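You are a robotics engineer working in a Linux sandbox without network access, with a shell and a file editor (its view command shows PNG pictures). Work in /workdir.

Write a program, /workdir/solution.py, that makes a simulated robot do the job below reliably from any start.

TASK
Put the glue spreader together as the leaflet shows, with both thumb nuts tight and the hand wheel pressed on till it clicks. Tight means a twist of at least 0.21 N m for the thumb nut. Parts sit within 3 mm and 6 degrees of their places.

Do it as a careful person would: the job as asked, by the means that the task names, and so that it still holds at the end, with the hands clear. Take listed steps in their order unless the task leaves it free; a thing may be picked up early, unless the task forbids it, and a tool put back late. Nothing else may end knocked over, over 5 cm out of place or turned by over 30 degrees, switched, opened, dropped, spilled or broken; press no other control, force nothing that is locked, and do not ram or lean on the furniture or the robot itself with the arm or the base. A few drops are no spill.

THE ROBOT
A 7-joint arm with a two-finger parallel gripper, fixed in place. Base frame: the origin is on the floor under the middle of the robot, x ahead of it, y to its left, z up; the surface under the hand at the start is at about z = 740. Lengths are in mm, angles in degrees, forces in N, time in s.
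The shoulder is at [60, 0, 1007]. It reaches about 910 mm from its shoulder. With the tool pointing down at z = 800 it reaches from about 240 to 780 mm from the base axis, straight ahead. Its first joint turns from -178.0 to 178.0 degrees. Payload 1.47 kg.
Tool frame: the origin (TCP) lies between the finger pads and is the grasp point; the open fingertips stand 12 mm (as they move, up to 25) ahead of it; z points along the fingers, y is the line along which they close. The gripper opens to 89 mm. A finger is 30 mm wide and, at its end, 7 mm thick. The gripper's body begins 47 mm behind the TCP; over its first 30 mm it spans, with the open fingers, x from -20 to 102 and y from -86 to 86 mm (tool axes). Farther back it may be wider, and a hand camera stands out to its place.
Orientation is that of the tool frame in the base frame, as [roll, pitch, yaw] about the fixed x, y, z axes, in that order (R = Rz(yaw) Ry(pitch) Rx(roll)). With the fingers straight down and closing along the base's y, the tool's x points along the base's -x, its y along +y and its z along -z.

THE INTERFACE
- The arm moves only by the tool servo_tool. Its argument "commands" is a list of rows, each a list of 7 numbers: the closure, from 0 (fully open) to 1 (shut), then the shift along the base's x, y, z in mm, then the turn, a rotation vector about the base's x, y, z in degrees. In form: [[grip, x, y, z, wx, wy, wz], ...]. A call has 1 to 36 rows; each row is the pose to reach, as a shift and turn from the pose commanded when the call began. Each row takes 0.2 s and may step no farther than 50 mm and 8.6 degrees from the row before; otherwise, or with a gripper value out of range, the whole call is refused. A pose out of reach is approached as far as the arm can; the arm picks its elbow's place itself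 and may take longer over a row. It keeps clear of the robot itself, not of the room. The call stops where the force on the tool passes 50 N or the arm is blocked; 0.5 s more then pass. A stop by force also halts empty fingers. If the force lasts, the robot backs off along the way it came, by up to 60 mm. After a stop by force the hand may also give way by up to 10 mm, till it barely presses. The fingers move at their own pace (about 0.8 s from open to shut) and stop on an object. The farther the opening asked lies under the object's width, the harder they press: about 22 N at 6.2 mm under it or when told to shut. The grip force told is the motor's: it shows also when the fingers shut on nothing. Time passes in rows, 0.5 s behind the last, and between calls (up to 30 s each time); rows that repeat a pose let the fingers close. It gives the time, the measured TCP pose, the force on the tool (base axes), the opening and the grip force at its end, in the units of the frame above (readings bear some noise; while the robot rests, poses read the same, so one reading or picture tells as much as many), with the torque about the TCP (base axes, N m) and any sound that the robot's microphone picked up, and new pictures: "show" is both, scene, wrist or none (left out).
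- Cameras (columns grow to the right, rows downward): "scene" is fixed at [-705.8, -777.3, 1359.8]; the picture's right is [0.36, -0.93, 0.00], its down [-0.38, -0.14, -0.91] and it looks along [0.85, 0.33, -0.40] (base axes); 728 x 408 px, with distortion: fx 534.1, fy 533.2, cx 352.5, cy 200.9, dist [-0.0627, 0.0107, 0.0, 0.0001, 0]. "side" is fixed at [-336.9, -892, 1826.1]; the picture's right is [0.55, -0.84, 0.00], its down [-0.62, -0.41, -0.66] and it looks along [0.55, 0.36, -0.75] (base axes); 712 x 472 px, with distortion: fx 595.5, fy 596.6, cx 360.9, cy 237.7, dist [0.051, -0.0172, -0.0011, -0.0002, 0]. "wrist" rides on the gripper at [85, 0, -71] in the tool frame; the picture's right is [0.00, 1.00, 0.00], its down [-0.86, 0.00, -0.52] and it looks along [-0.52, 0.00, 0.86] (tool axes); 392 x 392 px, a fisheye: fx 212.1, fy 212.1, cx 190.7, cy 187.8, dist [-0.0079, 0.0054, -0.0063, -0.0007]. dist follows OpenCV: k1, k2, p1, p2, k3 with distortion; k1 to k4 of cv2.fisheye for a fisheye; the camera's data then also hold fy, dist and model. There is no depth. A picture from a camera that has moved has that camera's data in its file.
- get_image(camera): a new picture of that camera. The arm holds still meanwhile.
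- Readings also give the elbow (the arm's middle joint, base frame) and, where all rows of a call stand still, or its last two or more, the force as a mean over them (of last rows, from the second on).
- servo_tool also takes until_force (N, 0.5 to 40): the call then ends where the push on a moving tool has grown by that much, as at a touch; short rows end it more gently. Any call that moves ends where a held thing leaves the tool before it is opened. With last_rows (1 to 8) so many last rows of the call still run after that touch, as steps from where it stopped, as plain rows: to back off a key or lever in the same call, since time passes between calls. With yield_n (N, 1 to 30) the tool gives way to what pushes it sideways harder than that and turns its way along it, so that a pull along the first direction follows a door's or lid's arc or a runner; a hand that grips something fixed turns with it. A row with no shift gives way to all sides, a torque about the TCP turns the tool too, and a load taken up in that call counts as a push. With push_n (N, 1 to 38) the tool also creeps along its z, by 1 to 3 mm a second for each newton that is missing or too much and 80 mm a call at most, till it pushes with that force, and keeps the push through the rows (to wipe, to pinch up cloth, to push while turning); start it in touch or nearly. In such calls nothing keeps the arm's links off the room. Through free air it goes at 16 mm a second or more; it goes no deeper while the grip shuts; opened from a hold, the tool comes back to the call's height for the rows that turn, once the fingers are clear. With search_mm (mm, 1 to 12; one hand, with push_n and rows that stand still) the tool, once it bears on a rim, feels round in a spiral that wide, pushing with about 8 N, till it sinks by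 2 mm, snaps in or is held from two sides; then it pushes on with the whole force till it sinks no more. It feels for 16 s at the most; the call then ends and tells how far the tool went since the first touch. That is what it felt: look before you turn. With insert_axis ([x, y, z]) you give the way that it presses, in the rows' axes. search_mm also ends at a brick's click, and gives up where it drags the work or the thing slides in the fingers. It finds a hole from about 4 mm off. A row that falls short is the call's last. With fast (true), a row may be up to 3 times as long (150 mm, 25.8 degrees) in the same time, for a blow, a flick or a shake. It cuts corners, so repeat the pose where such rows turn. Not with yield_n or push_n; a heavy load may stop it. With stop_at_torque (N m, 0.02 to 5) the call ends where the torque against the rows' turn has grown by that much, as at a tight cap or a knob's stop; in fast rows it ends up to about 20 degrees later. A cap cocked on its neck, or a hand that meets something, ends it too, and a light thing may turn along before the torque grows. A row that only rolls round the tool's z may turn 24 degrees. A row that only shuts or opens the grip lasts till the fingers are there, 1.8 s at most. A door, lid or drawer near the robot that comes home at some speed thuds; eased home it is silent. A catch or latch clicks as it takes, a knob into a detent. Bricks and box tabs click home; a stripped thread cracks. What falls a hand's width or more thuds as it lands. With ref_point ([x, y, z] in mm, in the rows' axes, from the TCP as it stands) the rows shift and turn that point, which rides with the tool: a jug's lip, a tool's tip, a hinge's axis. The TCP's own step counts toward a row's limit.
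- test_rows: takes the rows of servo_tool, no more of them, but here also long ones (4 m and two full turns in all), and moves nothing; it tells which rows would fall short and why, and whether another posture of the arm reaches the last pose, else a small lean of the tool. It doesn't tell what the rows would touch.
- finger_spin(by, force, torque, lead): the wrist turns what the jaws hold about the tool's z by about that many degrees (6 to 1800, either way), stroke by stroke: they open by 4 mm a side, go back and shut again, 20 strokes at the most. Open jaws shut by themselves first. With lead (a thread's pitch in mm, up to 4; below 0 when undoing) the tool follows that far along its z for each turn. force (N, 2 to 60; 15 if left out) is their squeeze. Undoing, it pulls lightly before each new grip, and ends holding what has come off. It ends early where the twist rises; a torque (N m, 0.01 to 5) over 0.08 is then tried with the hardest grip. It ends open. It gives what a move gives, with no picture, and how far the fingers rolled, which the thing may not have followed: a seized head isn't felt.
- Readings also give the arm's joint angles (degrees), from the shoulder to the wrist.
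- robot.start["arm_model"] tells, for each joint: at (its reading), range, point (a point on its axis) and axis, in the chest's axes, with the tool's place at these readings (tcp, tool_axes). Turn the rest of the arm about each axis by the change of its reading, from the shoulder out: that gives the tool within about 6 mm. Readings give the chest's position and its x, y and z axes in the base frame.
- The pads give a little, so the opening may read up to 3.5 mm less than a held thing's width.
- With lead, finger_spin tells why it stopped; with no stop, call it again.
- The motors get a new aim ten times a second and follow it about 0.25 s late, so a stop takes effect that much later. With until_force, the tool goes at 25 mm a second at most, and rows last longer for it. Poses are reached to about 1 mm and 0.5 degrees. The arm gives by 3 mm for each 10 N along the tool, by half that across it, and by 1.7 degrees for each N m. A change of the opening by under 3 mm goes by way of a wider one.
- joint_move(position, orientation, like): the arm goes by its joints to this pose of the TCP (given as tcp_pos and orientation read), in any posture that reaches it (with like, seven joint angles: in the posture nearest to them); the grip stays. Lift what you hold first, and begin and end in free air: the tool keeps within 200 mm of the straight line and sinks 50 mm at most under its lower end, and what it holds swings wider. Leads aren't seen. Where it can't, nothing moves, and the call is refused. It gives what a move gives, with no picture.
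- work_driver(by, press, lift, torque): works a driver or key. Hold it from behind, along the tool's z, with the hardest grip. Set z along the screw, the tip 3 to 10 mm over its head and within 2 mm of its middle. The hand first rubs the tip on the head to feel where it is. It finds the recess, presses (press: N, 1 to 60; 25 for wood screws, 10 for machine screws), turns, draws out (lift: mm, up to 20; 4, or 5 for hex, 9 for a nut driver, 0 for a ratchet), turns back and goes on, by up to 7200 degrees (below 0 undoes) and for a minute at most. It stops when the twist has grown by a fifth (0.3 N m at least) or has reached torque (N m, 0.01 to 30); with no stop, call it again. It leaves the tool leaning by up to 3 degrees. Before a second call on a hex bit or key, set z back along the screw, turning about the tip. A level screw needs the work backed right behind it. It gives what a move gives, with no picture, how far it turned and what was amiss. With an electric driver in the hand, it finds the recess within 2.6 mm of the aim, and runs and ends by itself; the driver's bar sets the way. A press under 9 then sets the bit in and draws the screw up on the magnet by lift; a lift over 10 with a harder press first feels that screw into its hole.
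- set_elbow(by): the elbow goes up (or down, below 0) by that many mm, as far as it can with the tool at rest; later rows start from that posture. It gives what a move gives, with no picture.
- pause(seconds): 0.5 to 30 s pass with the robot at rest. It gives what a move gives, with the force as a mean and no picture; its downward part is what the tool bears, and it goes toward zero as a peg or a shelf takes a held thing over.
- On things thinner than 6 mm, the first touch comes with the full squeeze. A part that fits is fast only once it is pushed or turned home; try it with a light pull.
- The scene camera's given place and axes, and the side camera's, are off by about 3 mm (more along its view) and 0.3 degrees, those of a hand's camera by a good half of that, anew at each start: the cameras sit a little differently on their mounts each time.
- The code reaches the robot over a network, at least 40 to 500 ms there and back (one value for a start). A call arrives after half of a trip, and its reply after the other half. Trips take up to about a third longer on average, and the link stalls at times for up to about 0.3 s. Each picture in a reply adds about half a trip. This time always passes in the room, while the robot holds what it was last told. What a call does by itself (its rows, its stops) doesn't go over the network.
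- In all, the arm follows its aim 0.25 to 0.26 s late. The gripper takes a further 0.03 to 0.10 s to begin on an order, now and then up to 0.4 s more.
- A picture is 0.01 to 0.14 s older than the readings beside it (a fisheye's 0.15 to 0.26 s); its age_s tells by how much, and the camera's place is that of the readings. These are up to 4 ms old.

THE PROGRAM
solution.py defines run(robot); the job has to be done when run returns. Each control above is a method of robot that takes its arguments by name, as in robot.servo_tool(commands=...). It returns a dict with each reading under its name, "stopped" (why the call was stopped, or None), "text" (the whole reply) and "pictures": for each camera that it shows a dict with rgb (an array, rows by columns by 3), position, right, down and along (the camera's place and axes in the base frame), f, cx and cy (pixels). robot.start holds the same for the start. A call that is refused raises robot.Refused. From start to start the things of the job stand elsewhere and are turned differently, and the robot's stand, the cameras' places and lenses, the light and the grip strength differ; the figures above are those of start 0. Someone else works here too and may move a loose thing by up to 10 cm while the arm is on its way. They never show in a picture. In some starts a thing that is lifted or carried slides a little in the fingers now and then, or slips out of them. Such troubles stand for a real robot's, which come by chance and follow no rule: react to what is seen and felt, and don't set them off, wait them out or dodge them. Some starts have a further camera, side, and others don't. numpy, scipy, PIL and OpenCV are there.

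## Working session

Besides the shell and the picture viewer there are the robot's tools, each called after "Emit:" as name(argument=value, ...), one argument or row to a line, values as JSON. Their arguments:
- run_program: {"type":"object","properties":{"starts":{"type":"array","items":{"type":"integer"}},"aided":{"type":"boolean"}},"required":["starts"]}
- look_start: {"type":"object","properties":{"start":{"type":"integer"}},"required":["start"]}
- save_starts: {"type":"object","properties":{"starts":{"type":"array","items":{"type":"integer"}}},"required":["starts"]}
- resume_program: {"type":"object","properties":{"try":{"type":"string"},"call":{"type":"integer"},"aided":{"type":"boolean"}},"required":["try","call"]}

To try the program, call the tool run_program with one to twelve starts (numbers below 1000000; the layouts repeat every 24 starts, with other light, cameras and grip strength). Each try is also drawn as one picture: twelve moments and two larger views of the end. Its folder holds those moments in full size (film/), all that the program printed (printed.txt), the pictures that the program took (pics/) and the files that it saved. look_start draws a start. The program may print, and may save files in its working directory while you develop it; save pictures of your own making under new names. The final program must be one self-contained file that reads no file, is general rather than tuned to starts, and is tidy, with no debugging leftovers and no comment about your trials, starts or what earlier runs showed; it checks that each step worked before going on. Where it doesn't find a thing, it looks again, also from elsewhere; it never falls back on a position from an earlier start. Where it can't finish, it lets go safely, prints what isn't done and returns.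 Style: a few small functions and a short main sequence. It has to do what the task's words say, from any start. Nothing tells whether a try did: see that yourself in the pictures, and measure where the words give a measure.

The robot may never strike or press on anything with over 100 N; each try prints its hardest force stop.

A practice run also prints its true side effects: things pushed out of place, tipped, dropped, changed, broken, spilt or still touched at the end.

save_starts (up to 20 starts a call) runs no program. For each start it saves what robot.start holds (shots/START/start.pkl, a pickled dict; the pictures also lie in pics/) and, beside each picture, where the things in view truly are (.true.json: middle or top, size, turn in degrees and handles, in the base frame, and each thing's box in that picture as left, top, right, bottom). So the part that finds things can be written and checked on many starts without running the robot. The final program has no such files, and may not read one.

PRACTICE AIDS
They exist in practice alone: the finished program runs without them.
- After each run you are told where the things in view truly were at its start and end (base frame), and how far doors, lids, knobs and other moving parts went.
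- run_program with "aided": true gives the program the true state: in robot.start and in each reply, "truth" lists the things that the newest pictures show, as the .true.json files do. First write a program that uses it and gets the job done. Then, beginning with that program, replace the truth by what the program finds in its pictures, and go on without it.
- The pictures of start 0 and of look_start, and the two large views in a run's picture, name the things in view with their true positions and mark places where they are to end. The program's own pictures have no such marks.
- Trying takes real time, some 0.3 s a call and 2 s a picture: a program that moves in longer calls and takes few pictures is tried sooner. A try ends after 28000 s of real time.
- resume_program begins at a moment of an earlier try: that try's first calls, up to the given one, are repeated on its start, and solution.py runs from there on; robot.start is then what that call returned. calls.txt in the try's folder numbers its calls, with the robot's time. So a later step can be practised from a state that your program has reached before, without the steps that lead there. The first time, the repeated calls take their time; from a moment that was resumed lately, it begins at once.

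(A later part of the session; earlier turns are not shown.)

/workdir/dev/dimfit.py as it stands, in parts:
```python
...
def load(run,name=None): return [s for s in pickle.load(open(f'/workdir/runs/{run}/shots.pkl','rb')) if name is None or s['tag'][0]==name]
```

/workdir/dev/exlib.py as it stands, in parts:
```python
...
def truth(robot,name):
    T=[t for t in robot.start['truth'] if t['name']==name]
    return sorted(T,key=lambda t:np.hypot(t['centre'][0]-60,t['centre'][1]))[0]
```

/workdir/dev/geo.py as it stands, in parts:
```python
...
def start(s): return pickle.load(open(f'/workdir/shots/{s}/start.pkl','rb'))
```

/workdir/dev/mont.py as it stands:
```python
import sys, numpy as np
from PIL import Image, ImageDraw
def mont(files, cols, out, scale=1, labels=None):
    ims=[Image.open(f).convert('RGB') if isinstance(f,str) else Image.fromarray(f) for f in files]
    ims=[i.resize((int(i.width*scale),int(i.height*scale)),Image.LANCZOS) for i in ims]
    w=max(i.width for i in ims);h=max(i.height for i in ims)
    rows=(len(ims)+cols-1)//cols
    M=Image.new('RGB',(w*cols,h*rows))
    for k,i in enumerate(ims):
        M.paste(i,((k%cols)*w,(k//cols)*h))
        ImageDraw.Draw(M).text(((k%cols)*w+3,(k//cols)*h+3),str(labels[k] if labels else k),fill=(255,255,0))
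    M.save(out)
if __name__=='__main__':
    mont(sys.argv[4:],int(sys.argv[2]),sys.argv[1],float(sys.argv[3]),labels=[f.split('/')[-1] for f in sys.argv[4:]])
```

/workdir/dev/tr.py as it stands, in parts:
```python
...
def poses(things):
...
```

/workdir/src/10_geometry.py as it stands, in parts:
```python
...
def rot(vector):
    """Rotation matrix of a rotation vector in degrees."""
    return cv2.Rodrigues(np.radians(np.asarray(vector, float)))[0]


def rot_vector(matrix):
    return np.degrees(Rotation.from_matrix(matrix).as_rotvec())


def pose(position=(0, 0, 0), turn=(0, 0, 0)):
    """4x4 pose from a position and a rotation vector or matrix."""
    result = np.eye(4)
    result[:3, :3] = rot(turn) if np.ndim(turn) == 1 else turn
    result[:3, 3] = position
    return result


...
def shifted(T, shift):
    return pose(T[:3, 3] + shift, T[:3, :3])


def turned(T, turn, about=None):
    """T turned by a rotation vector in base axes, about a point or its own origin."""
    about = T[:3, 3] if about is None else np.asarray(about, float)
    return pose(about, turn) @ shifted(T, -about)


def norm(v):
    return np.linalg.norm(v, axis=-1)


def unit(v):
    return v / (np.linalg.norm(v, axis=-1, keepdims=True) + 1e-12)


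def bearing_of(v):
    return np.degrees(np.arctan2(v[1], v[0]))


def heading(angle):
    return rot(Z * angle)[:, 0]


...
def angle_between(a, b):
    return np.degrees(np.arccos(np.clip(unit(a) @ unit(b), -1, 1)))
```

View /workdir/dev/m.png

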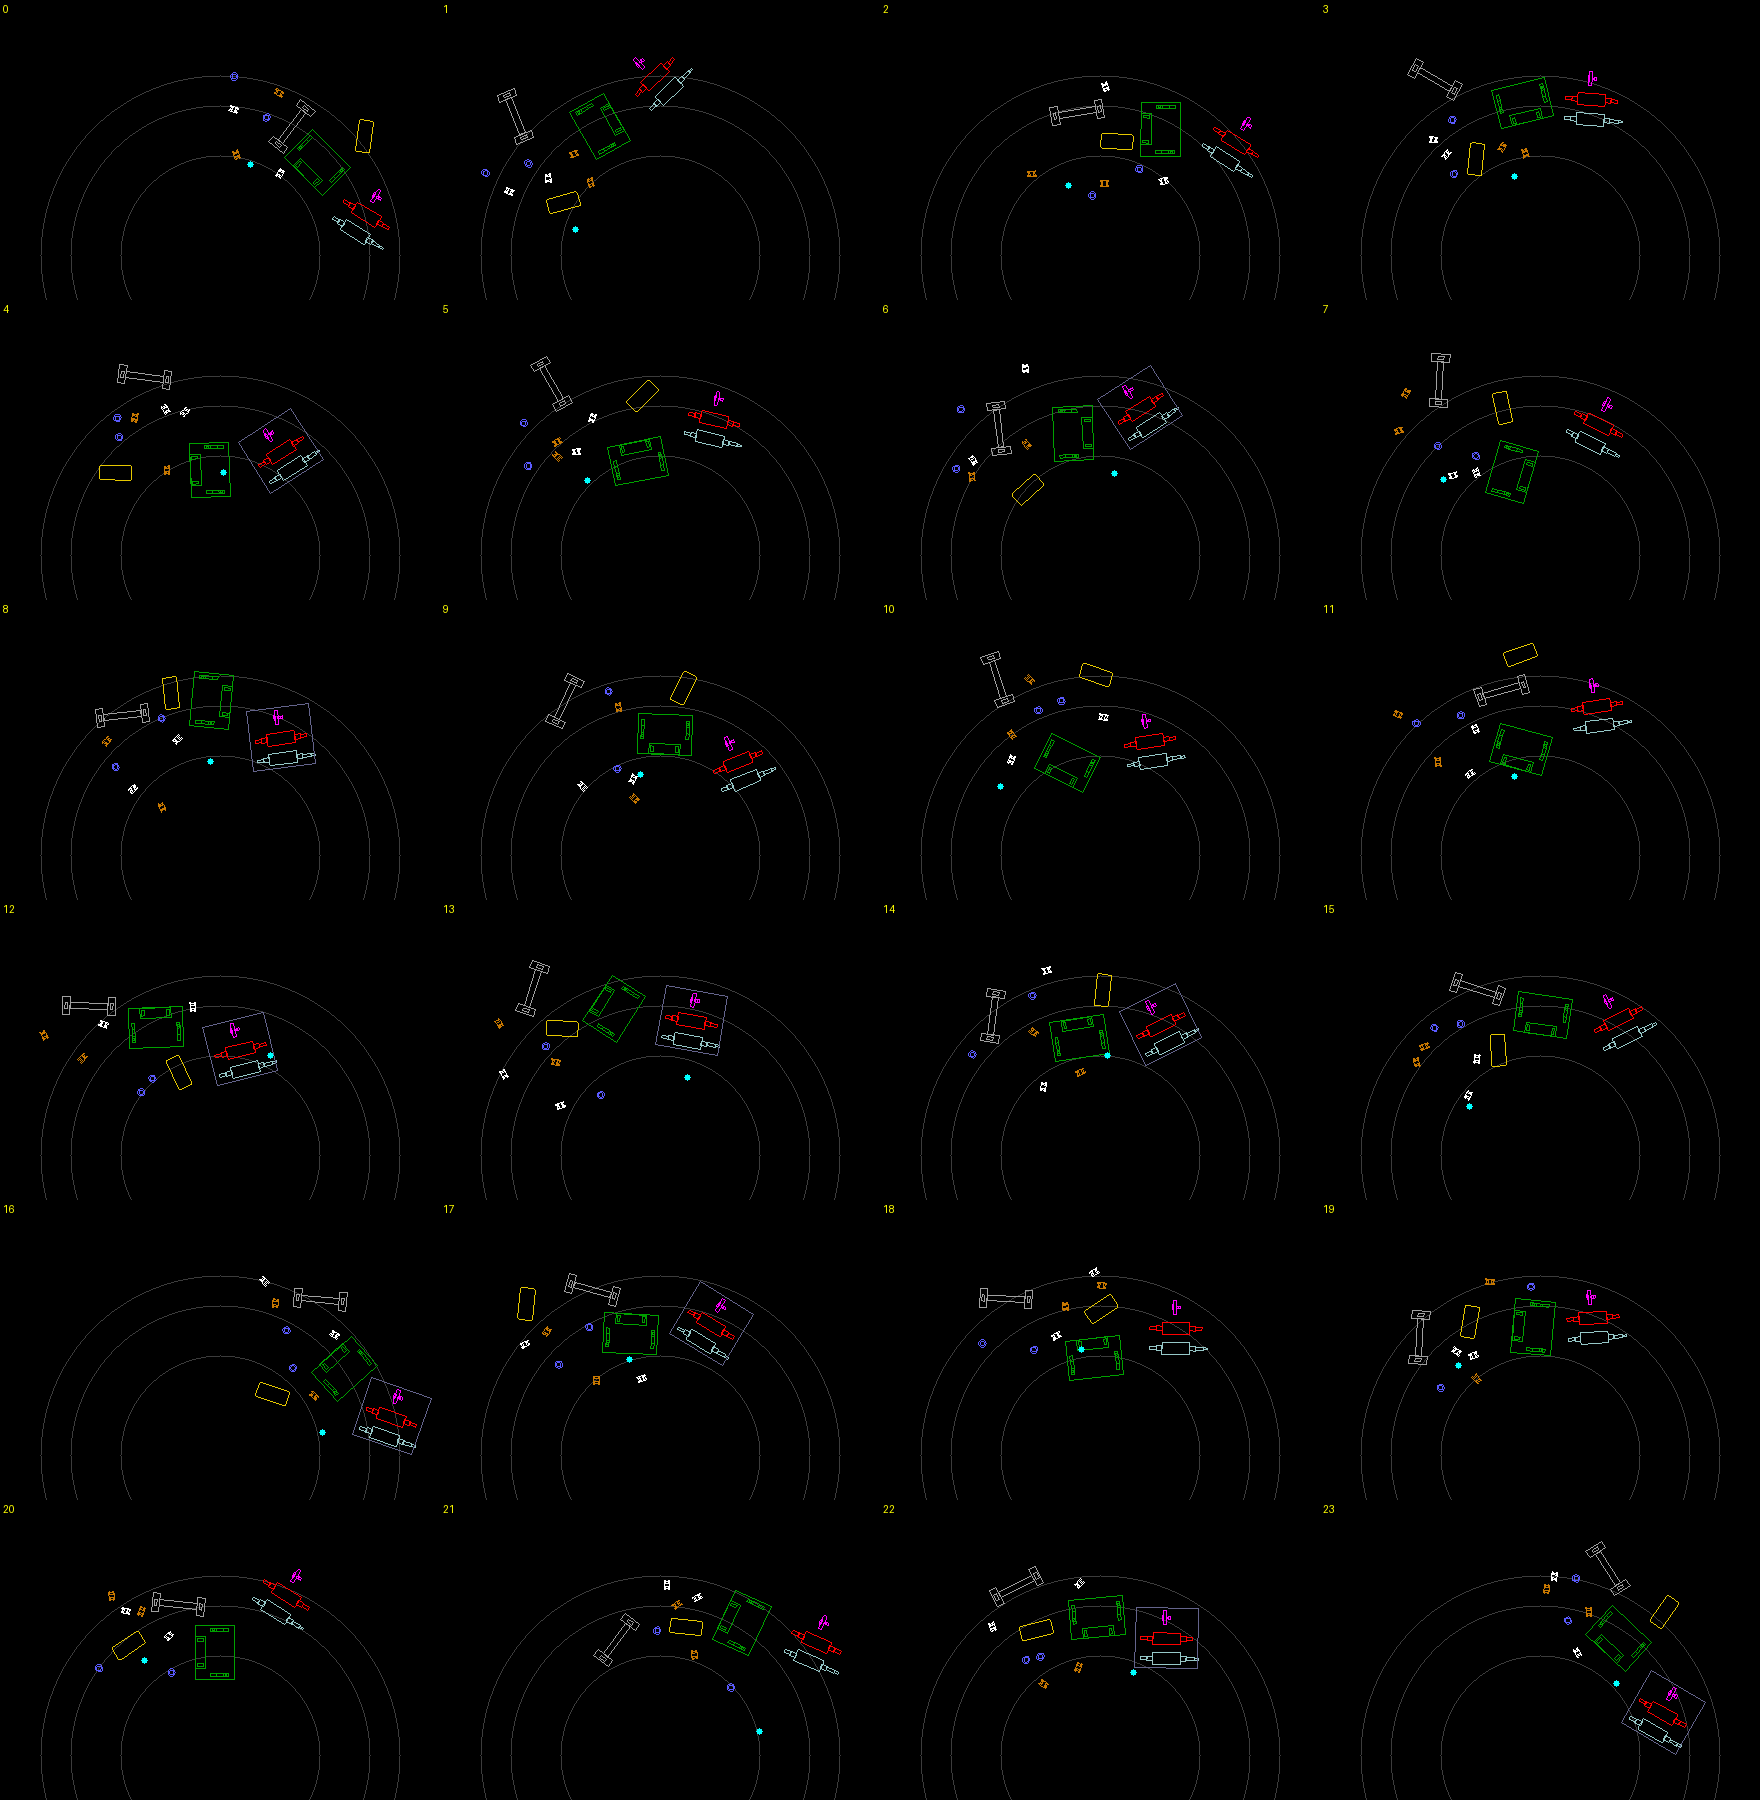

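```bash
cd /workdir && cat > dev/t.py <<'E'
import sys; sys.path.insert(0,'dev')
import numpy as np, pickle, geo, json, glob
np.set_printoptions(suppress=True,precision=2,linewidth=160)
st=geo.start(0)
print({k:(v if k not in('pictures','text') else '...') for k,v in st.items()})
print({k:v for k,v in st['pictures']['wrist'].items() if k!='rgb'})
for s in (1,5,16,25,29,40):
    st=geo.start(s); print(s,st['chest position'],st['arm_model']['point'][1], st['pictures']['wrist']['f'],st['pictures']['wrist']['rgb'].shape,st['pictures']['scene']['position'])
T=pickle.load(open('dev/truth.pkl','rb'))
print(type(T)); 
names=set()
for s in range(44):
    for f in glob.glob(f'shots/{s}/pics/*.true.json'):
        for t in json.load(open(f))['things']: names.add(t['name'])
print(names)
E
python3 dev/t.py; ls runs/007_start8; cat runs/007_start8/calls.txt | head -30
```

```text
{'stopped': None, 'text': '...', 't': 0.0, 'tcp_pos': [424.4, -120.9, 1078.8], 'orientation': [180.0, 0.1, 180.0], 'contact_force': [-1.0, -0.2, 0.5], 'ft_torque': [0.0, 0.01, 0.01], 'width': 88.5, 'grip_force': 0.1, 'joint angles': [-97.7, -42.9, 54.2, 114.8, 33.7, 93.1, 129.7], 'elbow': [125.3, 168.5, 1244.6], 'chest position': [0.0, 0.1, 1007.1], 'chest axes': [[1.0, 0.0004, 0.0], [-0.0004, 1.0, 0.0], [0.0, 0.0, 1.0]], 'pictures': '...', 'arm_model': {'at': [-97.72, -42.95, 54.18, 114.82, 33.69, 93.09, 129.74], 'range': [[-175.0, 175.0], [-116.0, 118.0], [-175.0, 175.0], [-3.0, 181.0], [-175.0, 175.0], [-95.0, 178.0], [-175.0, 175.0]], 'point': [[60.0, 0.0, 0.0], [60.0, 0.0, 0.0], [86.8, 197.8, 214.5], [126.0, 169.8, 235.4], [375.4, -62.9, 318.6], [375.4, -62.9, 318.6], [424.2, -121.3, 221.6]], 'axis': [[0.0, 0.0, 1.0], [0.9909, -0.1344, 0.0], [0.0916, 0.6751, 0.732], [0.6597, 0.5095, -0.5525], [0.6387, -0.7676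, 0.0546], [0.7686, 0.6397, 0.0018], [0.0018, 0.0006, -1.0]], 'slides': [False, False, False, False, False, False, False], 'tcp': [424.5, -121.2, 71.8], 'tool_axes': [[-1.0, -0.0005, -0.0018], [-0.0005, 1.0, 0.0006], [0.0018, 0.0006, -1.0]]}}
{'position': array([ 339.4, -121.1, 1149.4]), 'right': array([0., 1., 0.]), 'down': array([ 0.86, -0.  ,  0.52]), 'along': array([ 0.52,  0.  , -0.86]), 'f': 212.1, 'cx': 190.7, 'cy': 187.8, 'fy': 212.1, 'dist': array([-0.01,  0.01, -0.01, -0.  ]), 'model': 'fisheye', 'age_s': 0.165}
1 [-0.0, 0.0, 1007.2] [60.0, 0.0, 0.0] 212.1 (392, 392, 3) [ 766.6 -628.6 1200.1]
5 [-0.1, 0.0, 1006.9] [60.0, 0.0, 0.0] 212.1 (392, 392, 3) [-152.3 -574.4 1093.5]
16 [-0.2, 0.1, 1007.1] [60.0, 0.0, 0.0] 212.1 (392, 392, 3) [-500.3 -749.8 1106.1]
25 [-0.0, 0.1, 1006.8] [60.0, 0.0, 0.0] 212.1 (392, 392, 3) [1015.8 -500.7 1296.7]
29 [0.1, 0.1, 1006.9] [60.0, 0.0, 0.0] 212.1 (392, 392, 3) [-330.8 -844.2 1272.6]
40 [-0.3, -0.1, 1007.1] [60.0, 0.0, 0.0] 212.1 (392, 392, 3) [-823.5 -664.3 1378.7]
<class 'dict'>
{'rubber roller', 'hand wheel', 'tall bearing', 'brass bearing', 'spreader frame', 'thumb nut', 'draining rack', 'glue pan', 'grooved roller', 'top bridge'}
calls.txt
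film
film.png
pics
printed.txt
solution.py
1 3.9 s joint_move
2 5.0 s servo_tool
3 6.2 s servo_tool
4 7.3 s servo_tool
5 8.9 s servo_tool
6 10.4 s servo_tool
7 11.4 s servo_tool
8 12.5 s servo_tool
9 13.6 s servo_tool
10 14.6 s servo_tool
11 15.7 s servo_tool
12 16.8 s servo_tool
13 17.8 s servo_tool
14 18.9 s servo_tool
15 21.7 s servo_tool
16 24.6 s servo_tool
17 26.6 s servo_tool
18 29.1 s servo_tool
19 30.1 s servo_tool
20 31.2 s servo_tool
21 32.2 s servo_tool
22 33.3 s servo_tool
23 34.3 s servo_tool
24 35.4 s servo_tool
25 36.4 s servo_tool
26 37.5 s servo_tool
27 38.5 s servo_tool
28 40.6 s servo_tool
29 43.0 s joint_move
30 44.7 s servo_tool
```

```bash
cd /workdir && cat > src/50_arm.py <<'E'
# ---------------------------------------------------------------- the arm

SHOULDER = np.array([60.0, 0.0, 1007.0])
HAND_DOWN = np.diag([1.0, -1.0, -1.0])  # fingers down, camera on the far side
FULL_OPENING = 89.0


class Trouble(Exception):
    """A step did not go as planned."""


def to_polar(T):
    """A tool pose as seen from the shoulder: azimuth, radius, height, two leans and roll."""
    offset = T[:3, 3] - SHOULDER
    azimuth = bearing_of(offset)
    R = rot(-Z * azimuth) @ T[:3, :3] @ HAND_DOWN
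    lean = unit(np.cross(Z, R[:, 2])) * angle_between(Z, R[:, 2])
    return np.array([azimuth, norm(offset[:2]), T[2, 3], lean[0], -lean[1], bearing_of(rot(-lean) @ R[:, 0])])


def from_polar(azimuth, radius, height, lean_left=0, lean_out=0, roll=0):
    position = SHOULDER * (1, 1, 0) + radius * heading(azimuth) + Z * height
    return pose(position, rot(Z * azimuth) @ rot((lean_left, -lean_out, 0)) @ rot(Z * roll) @ HAND_DOWN)


def spare_reach(T):
    """How much farther the arm could stretch at this tool pose."""
    to_wrist = T[:3, 3] - 247 * T[:3, 2] - SHOULDER
    along = to_wrist @ T[:3, 2]
    return 648 - np.hypot(along, norm(to_wrist - along * T[:3, 2]) - 76)


def between(a, b, share):
    turn = rot_vector(b[:3, :3] @ a[:3, :3].T)
    return turned(shifted(a, share * (b[:3, 3] - a[:3, 3])), share * turn)


class Arm:
    def __init__(self, robot):
        self.robot, self.closure = robot, 0.0
        self.note(robot.start)

    def note(self, reply):
        self.reply, self.width = reply, reply["width"]
        self.pose = pose(reply["tcp_pos"], Rotation.from_euler("xyz", reply["orientation"], True).as_matrix())
        return reply

    def follow(self, poses, **options):
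        """Run through the poses; returns why the arm stopped early, if it did."""
        for first in range(0, len(poses), 20):
            rows = [[self.closure, *(T[:3, 3] - self.pose[:3, 3]), *rot_vector(T[:3, :3] @ self.pose[:3, :3].T)]
                    for T in poses[first:first + 20]]
            if self.note(self.robot.servo_tool(commands=np.array(rows).tolist(), **options))["stopped"]:
                return self.reply["stopped"]
        return None

    def along(self, way, step, **options):
        """Follow way(0..1), easing in and out, in rows of at most `step` mm."""
        marks = [way(s) for s in np.linspace(0, 1, 7)]
        rows = 6 * max(max(norm(b[:3, 3] - a[:3, 3]) / step, norm(rot_vector(b[:3, :3] @ a[:3, :3].T)) / 7.5)
                       for a, b in zip(marks, marks[1:]))
        pace = np.r_[0.3, 0.6, np.ones(int(rows)), 0.6, 0.3] if rows > 1 else np.ones(1)
        return self.follow([way(s) for s in np.cumsum(pace) / pace.sum()], **options)

    def line(self, target, step=25, **options):
        start = self.pose
        return self.along(lambda s: between(start, target, s), step, **options)

    def swing(self, target):
        """Move on an arc round the shoulder, without winding the wrist past its stop."""
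        start, end = to_polar(self.pose), to_polar(target)
        return self.along(lambda s: from_polar(*(start + s * (end - start))), 40)

    def unwind(self, target):
        """Go by the joints into the plain posture with the elbow up."""
        azimuth, _, _, _, lean, roll = to_polar(target)
        angles = Rotation.from_matrix(target[:3, :3]).as_euler("xyz", True)
        self.note(self.robot.joint_move(position=target[:3, 3].tolist(), orientation=angles.tolist(),
                                        like=[azimuth, 10, 0, 90, 0, 80 - lean, -roll]))
E
cat > dev/ex6.py <<'E'
import pickle
def run(robot):
    a=Arm(robot)
    fr=[t for t in robot.start['truth'] if t['name']=='spreader frame'][0]
    az=bearing_of(np.array(fr['centre'])-SHOULDER)
    shots=[]
    seq=[(-28,430,15),(-28,560,35),(8,560,35),(8,430,15),(44,430,15),(44,560,35)]
    a.unwind(from_polar(to_polar(a.pose)[0],430,1030,0,15))
    for d,r,l in seq:
        T=from_polar(az+d,r,1020,0,l)
        s=a.swing(T)
        rep=a.note(robot.get_image(camera='wrist')); c=dict(rep['pictures']['wrist']); c['tool']=a.pose; c['width']=a.width; shots.append(c)
        if s: print(s)
    print(np.round(a.reply['joint angles']),(a.pose-T)[:3,3].round(1))
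    pickle.dump((robot.start,shots),open('survey.pkl','wb'))
E
cat src/10_geometry.py src/50_arm.py dev/ex6.py > solution.py
```

```text
(no output)
```

Emit:
run_program(
  starts=[0,1,2,3,4,5,6,7,8,9,10,11],
  aided=true,
)

```text
start 0: the program crashed; ended at 7 s after 3 calls; force stops 0; side effects: none; picture: runs/009_start0/film.png
truly, at the start (base frame, mm): spreader frame middle [432.0, -389.0, 819.0], turned -135.0 degrees; glue pan middle [537.0, -576.0, 756.0], turned 172.0 degrees; brass bearing middle [710.0, -234.0, 749.0], turned -27.0 degrees; tall bearing middle [645.0, -53.0, 765.0], turned -22.0 degrees; brass bearing middle [463.0, -65.0, 749.0], turned 110.0 degrees; tall bearing middle [388.0, -239.0, 765.0], turned 58.0 degrees; grooved roller middle [148.0, -550.0, 779.0], turned 148.0 degrees; rubber roller middle [223.0, -583.0, 779.0], turned 148.0 degrees; top bridge middle [576.0, -286.0, 755.0], turned 143.0 degrees; thumb nut middle [612.0, -185.0, 748.0], turned 114.0 degrees; thumb nut middle [776.0, -55.0, 748.0], turned -146.0 degrees; hand wheel middle [294.0, -627.0, 787.0], turned 75.0 degrees
truly, at the end (base frame, mm): spreader frame middle [432.0, -389.0, 819.0], turned -135.0 degrees; glue pan middle [537.0, -576.0, 756.0], turned 172.0 degrees; brass bearing middle [710.0, -234.0, 749.0], turned -27.0 degrees; tall bearing middle [645.0, -53.0, 765.0], turned -22.0 degrees; brass bearing middle [463.0, -65.0, 749.0], turned 110.0 degrees; tall bearing middle [388.0, -239.0, 765.0], turned 58.0 degrees; grooved roller middle [148.0, -550.0, 779.0], turned 148.0 degrees; rubber roller middle [223.0, -583.0, 779.0], turned 148.0 degrees; top bridge middle [576.0, -286.0, 755.0], turned 143.0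 degrees; thumb nut middle [612.0, -185.0, 748.0], turned 114.0 degrees; thumb nut middle [776.0, -55.0, 748.0], turned -146.0 degrees; hand wheel middle [294.0, -627.0, 787.0], turned 75.0 degrees; draining rack middle [226.0, -585.0, 771.0], turned -122.0 degrees
Traceback (most recent call last):
  File "solution.py", line 161, in run
    rep=a.note(robot.get_image(camera='wrist')); c=dict(rep['pictures']['wrist']); c['tool']=a.pose; c['width']=a.width; shots.append(c)
  File "solution.py", line 114, in note
    self.reply, self.width = reply, reply["width"]
                                    ~~~~~^^^^^^^^^
KeyError: 'width'

start 1: the program crashed; ended at 8 s after 3 calls; force stops 0; side effects: none; picture: runs/009_start1/film.png
truly, at the start (base frame, mm): spreader frame middle [576.0, 243.0, 819.0], turned 30.0 degrees; glue pan middle [271.0, 388.0, 756.0], turned 106.0 degrees; brass bearing middle [352.0, 279.0, 749.0], turned -76.0 degrees; tall bearing middle [316.0, 605.0, 765.0], turned 156.0 degrees; brass bearing middle [466.0, 346.0, 749.0], turned -160.0 degrees; tall bearing middle [369.0, 449.0, 765.0], turned -85.0 degrees; grooved roller middle [725.0, -43.0, 779.0], turned -136.0 degrees; rubber roller middle [774.0, 22.0, 779.0], turned -136.0 degrees; top bridge middle [617.0, 580.0, 755.0], turned -158.0 degrees; thumb nut middle [428.0, 528.0, 748.0], turned -152.0 degrees; thumb nut middle [390.0, 700.0, 748.0], turned 51.0 degrees; hand wheel middle [833.0, 81.0, 787.0], turned 152.0 degrees
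truly, at the end (base frame, mm): spreader frame middle [576.0, 243.0, 819.0], turned 30.0 degrees; glue pan middle [271.0, 388.0, 756.0], turned 106.0 degrees; brass bearing middle [352.0, 279.0, 749.0], turned -76.0 degrees; tall bearing middle [316.0, 605.0, 765.0], turned 156.0 degrees; brass bearing middle [466.0, 346.0, 749.0], turned -160.0 degrees; tall bearing middle [369.0, 449.0, 765.0], turned -85.0 degrees; grooved roller middle [725.0, -43.0, 779.0], turned -136.0 degrees; rubber roller middle [774.0, 22.0, 779.0], turned -136.0 degrees; top bridge middle [617.0, 580.0, 755.0], turned -158.0 degrees; thumb nut middle [428.0, 528.0, 748.0], turned -152.0 degrees; thumb nut middle [390.0, 700.0, 748.0], turned 51.0 degrees; hand wheel middle [833.0, 81.0, 787.0], turned 152.0 degrees; draining rack middle [777.0, 24.0, 771.0], turned -46.0 degrees
Traceback (most recent call last):
  File "solution.py", line 161, in run
    rep=a.note(robot.get_image(camera='wrist')); c=dict(rep['pictures']['wrist']); c['tool']=a.pose; c['width']=a.width; shots.append(c)
  File "solution.py", line 114, in note
    self.reply, self.width = reply, reply["width"]
                                    ~~~~~^^^^^^^^^
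KeyError: 'width'

start 2: the program crashed; ended at 8 s after 3 calls; force stops 0; side effects: none; picture: runs/009_start2/film.png
truly, at the start (base frame, mm): spreader frame middle [564.0, -241.0, 819.0], turned 179.0 degrees; glue pan middle [516.0, -66.0, 756.0], turned -93.0 degrees; brass bearing middle [387.0, 275.0, 749.0], turned 3.0 degrees; tall bearing middle [735.0, -20.0, 765.0], turned 109.0 degrees; brass bearing middle [348.0, -16.0, 749.0], turned -180.0 degrees; tall bearing middle [358.0, -253.0, 765.0], turned 16.0 degrees; grooved roller middle [438.0, -508.0, 779.0], turned 147.0 degrees; rubber roller middle [512.0, -542.0, 779.0], turned 147.0 degrees; top bridge middle [632.0, 93.0, 755.0], turned -81.0 degrees; thumb nut middle [405.0, -155.0, 748.0], turned -175.0 degrees; thumb nut middle [300.0, 33.0, 748.0], turned -143.0 degrees; hand wheel middle [583.0, -587.0, 787.0], turned 75.0 degrees
truly, at the end (base frame, mm): spreader frame middle [564.0, -241.0, 819.0], turned 179.0 degrees; glue pan middle [516.0, -66.0, 756.0], turned -93.0 degrees; brass bearing middle [387.0, 275.0, 749.0], turned 3.0 degrees; tall bearing middle [735.0, -20.0, 765.0], turned 109.0 degrees; brass bearing middle [348.0, -16.0, 749.0], turned -180.0 degrees; tall bearing middle [358.0, -253.0, 765.0], turned 16.0 degrees; grooved roller middle [438.0, -508.0, 779.0], turned 147.0 degrees; rubber roller middle [512.0, -542.0, 779.0], turned 147.0 degrees; top bridge middle [632.0, 93.0, 755.0], turned -81.0 degrees; thumb nut middle [405.0, -155.0, 748.0], turned -175.0 degrees; thumb nut middle [300.0, 33.0, 748.0], turned -143.0 degrees; hand wheel middle [583.0, -587.0, 787.0], turned 75.0 degrees; draining rack middle [515.0, -544.0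, 771.0], turned -123.0 degrees
Traceback (most recent call last):
  File "solution.py", line 161, in run
    rep=a.note(robot.get_image(camera='wrist')); c=dict(rep['pictures']['wrist']); c['tool']=a.pose; c['width']=a.width; shots.append(c)
  File "solution.py", line 114, in note
    self.reply, self.width = reply, reply["width"]
                                    ~~~~~^^^^^^^^^
KeyError: 'width'

start 3: the program crashed; ended at 8 s after 3 calls; force stops 0; side effects: none; picture: runs/009_start3/film.png
truly, at the start (base frame, mm): spreader frame middle [669.0, 71.0, 819.0], turned -76.0 degrees; glue pan middle [445.0, 257.0, 756.0], turned -6.0 degrees; brass bearing middle [469.0, 61.0, 749.0], turned -73.0 degrees; tall bearing middle [464.0, 376.0, 765.0], turned 51.0 degrees; brass bearing middle [493.0, 153.0, 749.0], turned 57.0 degrees; tall bearing middle [523.0, 428.0, 765.0], turned 176.0 degrees; grooved roller middle [602.0, -211.0, 779.0], turned 176.0 degrees; rubber roller middle [683.0, -204.0, 779.0], turned 176.0 degrees; top bridge middle [764.0, 422.0, 755.0], turned -120.0 degrees; thumb nut middle [602.0, 352.0, 748.0], turned 154.0 degrees; thumb nut middle [386.0, 345.0, 748.0], turned 133.0 degrees; hand wheel middle [767.0, -208.0, 787.0], turned 104.0 degrees
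truly, at the end (base frame, mm): spreader frame middle [669.0, 71.0, 819.0], turned -76.0 degrees; glue pan middle [445.0, 257.0, 756.0], turned -6.0 degrees; brass bearing middle [469.0, 61.0, 749.0], turned -73.0 degrees; tall bearing middle [464.0, 376.0, 765.0], turned 51.0 degrees; brass bearing middle [493.0, 153.0, 749.0], turned 57.0 degrees; tall bearing middle [523.0, 428.0, 765.0], turned 176.0 degrees; grooved roller middle [602.0, -211.0, 779.0], turned 176.0 degrees; rubber roller middle [683.0, -204.0, 779.0], turned 176.0 degrees; top bridge middle [764.0, 422.0, 755.0], turned -120.0 degrees; thumb nut middle [602.0, 352.0, 748.0], turned 154.0 degrees; thumb nut middle [386.0, 345.0, 748.0], turned 133.0 degrees; hand wheel middle [767.0, -208.0, 787.0], turned 104.0 degrees; draining rack middle [687.0, -204.0, 771.0], turned -94.0 degrees
Traceback (most recent call last):
  File "solution.py", line 161, in run
    rep=a.note(robot.get_image(camera='wrist')); c=dict(rep['pictures']['wrist']); c['tool']=a.pose; c['width']=a.width; shots.append(c)
  File "solution.py", line 114, in note
    self.reply, self.width = reply, reply["width"]
                                    ~~~~~^^^^^^^^^
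KeyError: 'width'

start 4: the program crashed; ended at 7 s after 3 calls; force stops 0; side effects: none; picture: runs/009_start4/film.png
truly, at the start (base frame, mm): spreader frame middle [403.0, 42.0, 819.0], turned -178.0 degrees; glue pan middle [391.0, 420.0, 756.0], turned -91.0 degrees; brass bearing middle [401.0, 214.0, 749.0], turned 92.0 degrees; tall bearing middle [634.0, 142.0, 765.0], turned -130.0 degrees; brass bearing middle [611.0, 343.0, 749.0], turned 81.0 degrees; tall bearing middle [645.0, 219.0, 765.0], turned 124.0 degrees; grooved roller middle [415.0, -297.0, 779.0], turned -147.0 degrees; rubber roller middle [475.0, -243.0, 779.0], turned -147.0 degrees; top bridge middle [774.0, 303.0, 755.0], turned -97.0 degrees; thumb nut middle [609.0, 412.0, 748.0], turned -26.0 degrees; thumb nut middle [533.0, 405.0, 748.0], turned 56.0 degrees; hand wheel middle [545.0, -196.0, 787.0], turned 141.0 degrees; draining rack middle [478.0, -241.0, 771.0], turned -57.0 degrees
truly, at the end (base frame, mm): spreader frame middle [403.0, 42.0, 819.0], turned -178.0 degrees; glue pan middle [391.0, 420.0, 756.0], turned -91.0 degrees; brass bearing middle [401.0, 214.0, 749.0], turned 92.0 degrees; tall bearing middle [634.0, 142.0, 765.0], turned -130.0 degrees; brass bearing middle [611.0, 343.0, 749.0], turned 81.0 degrees; tall bearing middle [645.0, 219.0, 765.0], turned 124.0 degrees; grooved roller middle [415.0, -297.0, 779.0], turned -147.0 degrees; rubber roller middle [475.0, -243.0, 779.0], turned -147.0 degrees; top bridge middle [774.0, 303.0, 755.0], turned -97.0 degrees; thumb nut middle [609.0, 412.0, 748.0], turned -26.0 degrees; thumb nut middle [533.0, 405.0, 748.0], turned 56.0 degrees; hand wheel middle [545.0, -196.0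, 787.0], turned 141.0 degrees; draining rack middle [478.0, -241.0, 771.0], turned -57.0 degrees
Traceback (most recent call last):
  File "solution.py", line 161, in run
    rep=a.note(robot.get_image(camera='wrist')); c=dict(rep['pictures']['wrist']); c['tool']=a.pose; c['width']=a.width; shots.append(c)
  File "solution.py", line 114, in note
    self.reply, self.width = reply, reply["width"]
                                    ~~~~~^^^^^^^^^
KeyError: 'width'

start 5: the program crashed; ended at 8 s after 3 calls; force stops 0; side effects: none; picture: runs/009_start5/film.png
truly, at the start (base frame, mm): spreader frame middle [437.0, 89.0, 819.0], turned 101.0 degrees; glue pan middle [698.0, 72.0, 756.0], turned 134.0 degrees; brass bearing middle [514.0, 413.0, 749.0], turned 25.0 degrees; tall bearing middle [610.0, 271.0, 765.0], turned -109.0 degrees; brass bearing middle [456.0, 413.0, 749.0], turned -43.0 degrees; tall bearing middle [475.0, 336.0, 765.0], turned -176.0 degrees; grooved roller middle [524.0, -209.0, 779.0], turned 167.0 degrees; rubber roller middle [604.0, -215.0, 779.0], turned 167.0 degrees; top bridge middle [747.0, 436.0, 755.0], turned 29.0 degrees; thumb nut middle [589.0, 547.0, 748.0], turned 153.0 degrees; thumb nut middle [418.0, 529.0, 748.0], turned 18.0 degrees; hand wheel middle [686.0, -233.0, 787.0], turned 94.0 degrees
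truly, at the end (base frame, mm): spreader frame middle [437.0, 89.0, 819.0], turned 101.0 degrees; glue pan middle [698.0, 72.0, 756.0], turned 134.0 degrees; brass bearing middle [514.0, 413.0, 749.0], turned 25.0 degrees; tall bearing middle [610.0, 271.0, 765.0], turned -109.0 degrees; brass bearing middle [456.0, 413.0, 749.0], turned -43.0 degrees; tall bearing middle [475.0, 336.0, 765.0], turned -176.0 degrees; grooved roller middle [524.0, -209.0, 779.0], turned 167.0 degrees; rubber roller middle [604.0, -215.0, 779.0], turned 167.0 degrees; top bridge middle [747.0, 436.0, 755.0], turned 29.0 degrees; thumb nut middle [589.0, 547.0, 748.0], turned 153.0 degrees; thumb nut middle [418.0, 529.0, 748.0], turned 18.0 degrees; hand wheel middle [686.0, -233.0, 787.0], turned 94.0 degrees; draining rack middle [608.0, -216.0, 771.0], turned -103.0 degrees
Traceback (most recent call last):
  File "solution.py", line 161, in run
    rep=a.note(robot.get_image(camera='wrist')); c=dict(rep['pictures']['wrist']); c['tool']=a.pose; c['width']=a.width; shots.append(c)
  File "solution.py", line 114, in note
    self.reply, self.width = reply, reply["width"]
                                    ~~~~~^^^^^^^^^
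KeyError: 'width'

start 6: the program crashed; ended at 6 s after 3 calls; force stops 0; side effects: none; picture: runs/009_start6/film.png
truly, at the start (base frame, mm): spreader frame middle [548.0, 109.0, 819.0], turned 2.0 degrees; glue pan middle [323.0, 290.0, 756.0], turned -48.0 degrees; brass bearing middle [375.0, 514.0, 749.0], turned 98.0 degrees; tall bearing middle [808.0, 300.0, 765.0], turned 94.0 degrees; brass bearing middle [505.0, 295.0, 749.0], turned -52.0 degrees; tall bearing middle [440.0, 509.0, 765.0], turned -52.0 degrees; grooved roller middle [587.0, -214.0, 779.0], turned -147.0 degrees; rubber roller middle [647.0, -161.0, 779.0], turned -147.0 degrees; top bridge middle [568.0, 407.0, 755.0], turned -173.0 degrees; thumb nut middle [407.0, 577.0, 748.0], turned 109.0 degrees; thumb nut middle [645.0, 558.0, 748.0], turned 125.0 degrees; hand wheel middle [718.0, -115.0, 787.0], turned 140.0 degrees; draining rack middle [651.0, -159.0, 771.0], turned -57.0 degrees
truly, at the end (base frame, mm): spreader frame middle [548.0, 109.0, 819.0], turned 2.0 degrees; glue pan middle [323.0, 290.0, 756.0], turned -48.0 degrees; brass bearing middle [375.0, 514.0, 749.0], turned 98.0 degrees; tall bearing middle [808.0, 300.0, 765.0], turned 94.0 degrees; brass bearing middle [505.0, 295.0, 749.0], turned -52.0 degrees; tall bearing middle [440.0, 509.0, 765.0], turned -52.0 degrees; grooved roller middle [587.0, -214.0, 779.0], turned -147.0 degrees; rubber roller middle [647.0, -161.0, 779.0], turned -147.0 degrees; top bridge middle [568.0, 407.0, 755.0], turned -173.0 degrees; thumb nut middle [407.0, 577.0, 748.0], turned 109.0 degrees; thumb nut middle [645.0, 558.0, 748.0], turned 125.0 degrees; hand wheel middle [718.0, -115.0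, 787.0], turned 140.0 degrees; draining rack middle [651.0, -159.0, 771.0], turned -57.0 degrees
Traceback (most recent call last):
  File "solution.py", line 161, in run
    rep=a.note(robot.get_image(camera='wrist')); c=dict(rep['pictures']['wrist']); c['tool']=a.pose; c['width']=a.width; shots.append(c)
  File "solution.py", line 114, in note
    self.reply, self.width = reply, reply["width"]
                                    ~~~~~^^^^^^^^^
KeyError: 'width'

start 7: the program crashed; ended at 8 s after 3 calls; force stops 0; side effects: none; picture: runs/009_start7/film.png
truly, at the start (base frame, mm): spreader frame middle [394.0, 114.0, 819.0], turned -16.0 degrees; glue pan middle [651.0, 152.0, 756.0], turned -168.0 degrees; brass bearing middle [559.0, 566.0, 749.0], turned -164.0 degrees; tall bearing middle [391.0, 256.0, 765.0], turned 116.0 degrees; brass bearing middle [709.0, 538.0, 749.0], turned -118.0 degrees; tall bearing middle [381.0, 350.0, 765.0], turned 13.0 degrees; grooved roller middle [506.0, -210.0, 779.0], turned 154.0 degrees; rubber roller middle [584.0, -233.0, 779.0], turned 154.0 degrees; top bridge middle [760.0, 403.0, 755.0], turned 177.0 degrees; thumb nut middle [458.0, 258.0, 748.0], turned 111.0 degrees; thumb nut middle [497.0, 411.0, 748.0], turned -63.0 degrees; hand wheel middle [660.0, -269.0, 787.0], turned 82.0 degrees
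truly, at the end (base frame, mm): spreader frame middle [394.0, 114.0, 819.0], turned -16.0 degrees; glue pan middle [651.0, 152.0, 756.0], turned -168.0 degrees; brass bearing middle [559.0, 566.0, 749.0], turned -164.0 degrees; tall bearing middle [391.0, 256.0, 765.0], turned 116.0 degrees; brass bearing middle [709.0, 538.0, 749.0], turned -118.0 degrees; tall bearing middle [381.0, 350.0, 765.0], turned 13.0 degrees; grooved roller middle [506.0, -210.0, 779.0], turned 154.0 degrees; rubber roller middle [584.0, -233.0, 779.0], turned 154.0 degrees; top bridge middle [760.0, 403.0, 755.0], turned 177.0 degrees; thumb nut middle [458.0, 258.0, 748.0], turned 111.0 degrees; thumb nut middle [497.0, 411.0, 748.0], turned -63.0 degrees; hand wheel middle [660.0, -269.0, 787.0], turned 82.0 degrees; draining rack middle [587.0, -235.0, 771.0], turned -116.0 degrees
Traceback (most recent call last):
  File "solution.py", line 161, in run
    rep=a.note(robot.get_image(camera='wrist')); c=dict(rep['pictures']['wrist']); c['tool']=a.pose; c['width']=a.width; shots.append(c)
  File "solution.py", line 114, in note
    self.reply, self.width = reply, reply["width"]
                                    ~~~~~^^^^^^^^^
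KeyError: 'width'

start 8: the program crashed; ended at 6 s after 3 calls; force stops 0; side effects: none; picture: runs/009_start8/film.png
truly, at the start (base frame, mm): spreader frame middle [680.0, 36.0, 819.0], turned -5.0 degrees; glue pan middle [710.0, 198.0, 756.0], turned -173.0 degrees; brass bearing middle [253.0, 234.0, 749.0], turned -69.0 degrees; tall bearing middle [326.0, 350.0, 765.0], turned 37.0 degrees; brass bearing middle [517.0, 454.0, 749.0], turned -132.0 degrees; tall bearing middle [524.0, 173.0, 765.0], turned 45.0 degrees; grooved roller middle [450.0, -263.0, 779.0], turned -173.0 degrees; rubber roller middle [528.0, -242.0, 779.0], turned -173.0 degrees; top bridge middle [620.0, 392.0, 755.0], turned -83.0 degrees; thumb nut middle [608.0, 235.0, 748.0], turned 139.0 degrees; thumb nut middle [414.0, 419.0, 748.0], turned 104.0 degrees; hand wheel middle [612.0, -231.0, 787.0], turned 114.0 degrees; draining rack middle [532.0, -241.0, 771.0], turned -83.0 degrees
truly, at the end (base frame, mm): spreader frame middle [680.0, 36.0, 819.0], turned -5.0 degrees; glue pan middle [710.0, 198.0, 756.0], turned -173.0 degrees; brass bearing middle [253.0, 234.0, 749.0], turned -69.0 degrees; tall bearing middle [326.0, 350.0, 765.0], turned 37.0 degrees; brass bearing middle [517.0, 454.0, 749.0], turned -132.0 degrees; tall bearing middle [524.0, 173.0, 765.0], turned 45.0 degrees; grooved roller middle [450.0, -263.0, 779.0], turned -173.0 degrees; rubber roller middle [528.0, -242.0, 779.0], turned -173.0 degrees; top bridge middle [620.0, 392.0, 755.0], turned -83.0 degrees; thumb nut middle [608.0, 235.0, 748.0], turned 139.0 degrees; thumb nut middle [414.0, 419.0, 748.0], turned 104.0 degrees; hand wheel middle [612.0, -231.0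, 787.0], turned 114.0 degrees; draining rack middle [532.0, -241.0, 771.0], turned -83.0 degrees
Traceback (most recent call last):
  File "solution.py", line 161, in run
    rep=a.note(robot.get_image(camera='wrist')); c=dict(rep['pictures']['wrist']); c['tool']=a.pose; c['width']=a.width; shots.append(c)
  File "solution.py", line 114, in note
    self.reply, self.width = reply, reply["width"]
                                    ~~~~~^^^^^^^^^
KeyError: 'width'

start 9: the program crashed; ended at 8 s after 3 calls; force stops 0; side effects: none; picture: runs/009_start9/film.png
truly, at the start (base frame, mm): spreader frame middle [544.0, -18.0, 819.0], turned -92.0 degrees; glue pan middle [729.0, -92.0, 756.0], turned 152.0 degrees; brass bearing middle [288.0, 103.0, 749.0], turned -48.0 degrees; tall bearing middle [337.0, 312.0, 765.0], turned -49.0 degrees; brass bearing middle [653.0, 168.0, 749.0], turned -83.0 degrees; tall bearing middle [366.0, 109.0, 765.0], turned 61.0 degrees; grooved roller middle [365.0, -352.0, 779.0], turned -158.0 degrees; rubber roller middle [434.0, -310.0, 779.0], turned -158.0 degrees; top bridge middle [677.0, 382.0, 755.0], turned 156.0 degrees; thumb nut middle [716.0, 207.0, 748.0], turned -113.0 degrees; thumb nut middle [407.0, 172.0, 748.0], turned -144.0 degrees; hand wheel middle [512.0, -278.0, 787.0], turned 130.0 degrees
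truly, at the end (base frame, mm): spreader frame middle [544.0, -18.0, 819.0], turned -92.0 degrees; glue pan middle [729.0, -92.0, 756.0], turned 152.0 degrees; brass bearing middle [288.0, 103.0, 749.0], turned -48.0 degrees; tall bearing middle [337.0, 312.0, 765.0], turned -49.0 degrees; brass bearing middle [653.0, 168.0, 749.0], turned -83.0 degrees; tall bearing middle [366.0, 109.0, 765.0], turned 61.0 degrees; grooved roller middle [365.0, -352.0, 779.0], turned -158.0 degrees; rubber roller middle [434.0, -310.0, 779.0], turned -158.0 degrees; top bridge middle [677.0, 382.0, 755.0], turned 156.0 degrees; thumb nut middle [716.0, 207.0, 748.0], turned -113.0 degrees; thumb nut middle [407.0, 172.0, 748.0], turned -144.0 degrees; hand wheel middle [512.0, -278.0, 787.0], turned 130.0 degrees; draining rack middle [438.0, -309.0, 771.0], turned -68.0 degrees
Traceback (most recent call last):
  File "solution.py", line 161, in run
    rep=a.note(robot.get_image(camera='wrist')); c=dict(rep['pictures']['wrist']); c['tool']=a.pose; c['width']=a.width; shots.append(c)
  File "solution.py", line 114, in note
    self.reply, self.width = reply, reply["width"]
                                    ~~~~~^^^^^^^^^
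KeyError: 'width'

start 10: the program crashed; ended at 7 s after 3 calls; force stops 0; side effects: none; picture: runs/009_start10/film.png
truly, at the start (base frame, mm): spreader frame middle [430.0, 133.0, 819.0], turned -116.0 degrees; glue pan middle [782.0, 18.0, 756.0], turned 71.0 degrees; brass bearing middle [544.0, 355.0, 749.0], turned 127.0 degrees; tall bearing middle [443.0, 355.0, 765.0], turned -110.0 degrees; brass bearing middle [764.0, 283.0, 749.0], turned 139.0 degrees; tall bearing middle [613.0, -12.0, 765.0], turned -11.0 degrees; grooved roller middle [438.0, -223.0, 779.0], turned -171.0 degrees; rubber roller middle [515.0, -198.0, 779.0], turned -171.0 degrees; top bridge middle [765.0, 411.0, 755.0], turned -162.0 degrees; thumb nut middle [679.0, 156.0, 748.0], turned 170.0 degrees; thumb nut middle [641.0, 248.0, 748.0], turned -129.0 degrees; hand wheel middle [598.0, -184.0, 787.0], turned 117.0 degrees
truly, at the end (base frame, mm): spreader frame middle [430.0, 133.0, 819.0], turned -116.0 degrees; glue pan middle [782.0, 18.0, 756.0], turned 71.0 degrees; brass bearing middle [544.0, 355.0, 749.0], turned 127.0 degrees; tall bearing middle [443.0, 355.0, 765.0], turned -110.0 degrees; brass bearing middle [764.0, 283.0, 749.0], turned 139.0 degrees; tall bearing middle [613.0, -12.0, 765.0], turned -11.0 degrees; grooved roller middle [438.0, -223.0, 779.0], turned -171.0 degrees; rubber roller middle [515.0, -198.0, 779.0], turned -171.0 degrees; top bridge middle [765.0, 411.0, 755.0], turned -162.0 degrees; thumb nut middle [679.0, 156.0, 748.0], turned 170.0 degrees; thumb nut middle [641.0, 248.0, 748.0], turned -129.0 degrees; hand wheel middle [598.0, -184.0, 787.0], turned 117.0 degrees; draining rack middle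 [519.0, -197.0, 771.0], turned -81.0 degrees
Traceback (most recent call last):
  File "solution.py", line 161, in run
    rep=a.note(robot.get_image(camera='wrist')); c=dict(rep['pictures']['wrist']); c['tool']=a.pose; c['width']=a.width; shots.append(c)
  File "solution.py", line 114, in note
    self.reply, self.width = reply, reply["width"]
                                    ~~~~~^^^^^^^^^
KeyError: 'width'

start 11: the program crashed; ended at 6 s after 3 calls; force stops 0; side effects: none; picture: runs/009_start11/film.png
truly, at the start (base frame, mm): spreader frame middle [484.0, 79.0, 819.0], turned -106.0 degrees; glue pan middle [863.0, 81.0, 756.0], turned -70.0 degrees; brass bearing middle [434.0, 410.0, 749.0], turned -85.0 degrees; tall bearing middle [387.0, 281.0, 765.0], turned 38.0 degrees; brass bearing middle [623.0, 570.0, 749.0], turned -22.0 degrees; tall bearing middle [566.0, 260.0, 765.0], turned 115.0 degrees; grooved roller middle [580.0, -249.0, 779.0], turned -172.0 degrees; rubber roller middle [657.0, -226.0, 779.0], turned -172.0 degrees; top bridge middle [719.0, 155.0, 755.0], turned 106.0 degrees; thumb nut middle [621.0, 319.0, 748.0], turned -88.0 degrees; thumb nut middle [589.0, 496.0, 748.0], turned 51.0 degrees; hand wheel middle [740.0, -214.0, 787.0], turned 115.0 degrees
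truly, at the end (base frame, mm): spreader frame middle [484.0, 79.0, 819.0], turned -106.0 degrees; glue pan middle [863.0, 81.0, 756.0], turned -70.0 degrees; brass bearing middle [434.0, 410.0, 749.0], turned -85.0 degrees; tall bearing middle [387.0, 281.0, 765.0], turned 38.0 degrees; brass bearing middle [623.0, 570.0, 749.0], turned -22.0 degrees; tall bearing middle [566.0, 260.0, 765.0], turned 115.0 degrees; grooved roller middle [580.0, -249.0, 779.0], turned -172.0 degrees; rubber roller middle [657.0, -226.0, 779.0], turned -172.0 degrees; top bridge middle [719.0, 155.0, 755.0], turned 106.0 degrees; thumb nut middle [621.0, 319.0, 748.0], turned -88.0 degrees; thumb nut middle [589.0, 496.0, 748.0], turned 51.0 degrees; hand wheel middle [740.0, -214.0, 787.0], turned 115.0 degrees; draining rack middle [661.0, -226.0, 771.0], turned -82.0 degrees
Traceback (most recent call last):
  File "solution.py", line 161, in run
    rep=a.note(robot.get_image(camera='wrist')); c=dict(rep['pictures']['wrist']); c['tool']=a.pose; c['width']=a.width; shots.append(c)
  File "solution.py", line 114, in note
    self.reply, self.width = reply, reply["width"]
                                    ~~~~~^^^^^^^^^
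KeyError: 'width'
```

```bash
cd /workdir && sed -i "s/rep=a.note(robot.get_image(camera='wrist'))/rep=robot.get_image(camera='wrist')/" dev/ex6.py && cat src/10_geometry.py src/50_arm.py dev/ex6.py > solution.py
```

```text
(no output)
```

Emit:
run_program(
  starts=[12],
  aided=true,
)

```text
start 12: the program ran to its end; ended at 20 s after 13 calls; force stops 0; side effects: none; picture: runs/010_start12/film.png
truly, at the start (base frame, mm): spreader frame middle [572.0, 258.0, 819.0], turned 92.0 degrees; glue pan middle [392.0, 166.0, 756.0], turned 25.0 degrees; brass bearing middle [541.0, 705.0, 749.0], turned -63.0 degrees; tall bearing middle [654.0, 111.0, 765.0], turned 93.0 degrees; brass bearing middle [449.0, 552.0, 749.0], turned -133.0 degrees; tall bearing middle [583.0, 468.0, 765.0], turned 159.0 degrees; grooved roller middle [407.0, -111.0, 779.0], turned -166.0 degrees; rubber roller middle [481.0, -80.0, 779.0], turned -166.0 degrees; top bridge middle [658.0, 526.0, 755.0], turned -91.0 degrees; thumb nut middle [313.0, 317.0, 748.0], turned 178.0 degrees; thumb nut middle [367.0, 272.0, 748.0], turned -122.0 degrees; hand wheel middle [563.0, -58.0, 787.0], turned 122.0 degrees; draining rack middle [485.0, -79.0, 771.0], turned -76.0 degrees
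truly, at the end (base frame, mm): spreader frame middle [572.0, 258.0, 819.0], turned 92.0 degrees; glue pan middle [392.0, 166.0, 756.0], turned 25.0 degrees; brass bearing middle [541.0, 705.0, 749.0], turned -63.0 degrees; tall bearing middle [654.0, 111.0, 765.0], turned 93.0 degrees; brass bearing middle [449.0, 552.0, 749.0], turned -133.0 degrees; tall bearing middle [583.0, 468.0, 765.0], turned 159.0 degrees; grooved roller middle [407.0, -111.0, 779.0], turned -166.0 degrees; rubber roller middle [481.0, -80.0, 779.0], turned -166.0 degrees; top bridge middle [658.0, 526.0, 755.0], turned -91.0 degrees; thumb nut middle [313.0, 317.0, 748.0], turned 178.0 degrees; thumb nut middle [367.0, 272.0, 748.0], turned -122.0 degrees; hand wheel middle [563.0, -58.0, 787.0], turned 122.0 degrees
[ 23.  -7.  48. 128.  12.  22.  -9.] [ 0.2 -0.4  0.1]
```

```bash
cd /workdir && python3 -c "
import sys,pickle; sys.path.insert(0,'dev')
from mont import mont
st,sh=pickle.load(open('runs/010_start12/survey.pkl','rb'))
mont([s['rgb'][::-1,::-1].copy() for s in sh],3,'dev/m.png',1.3)
"
```

```text
(no output)
```

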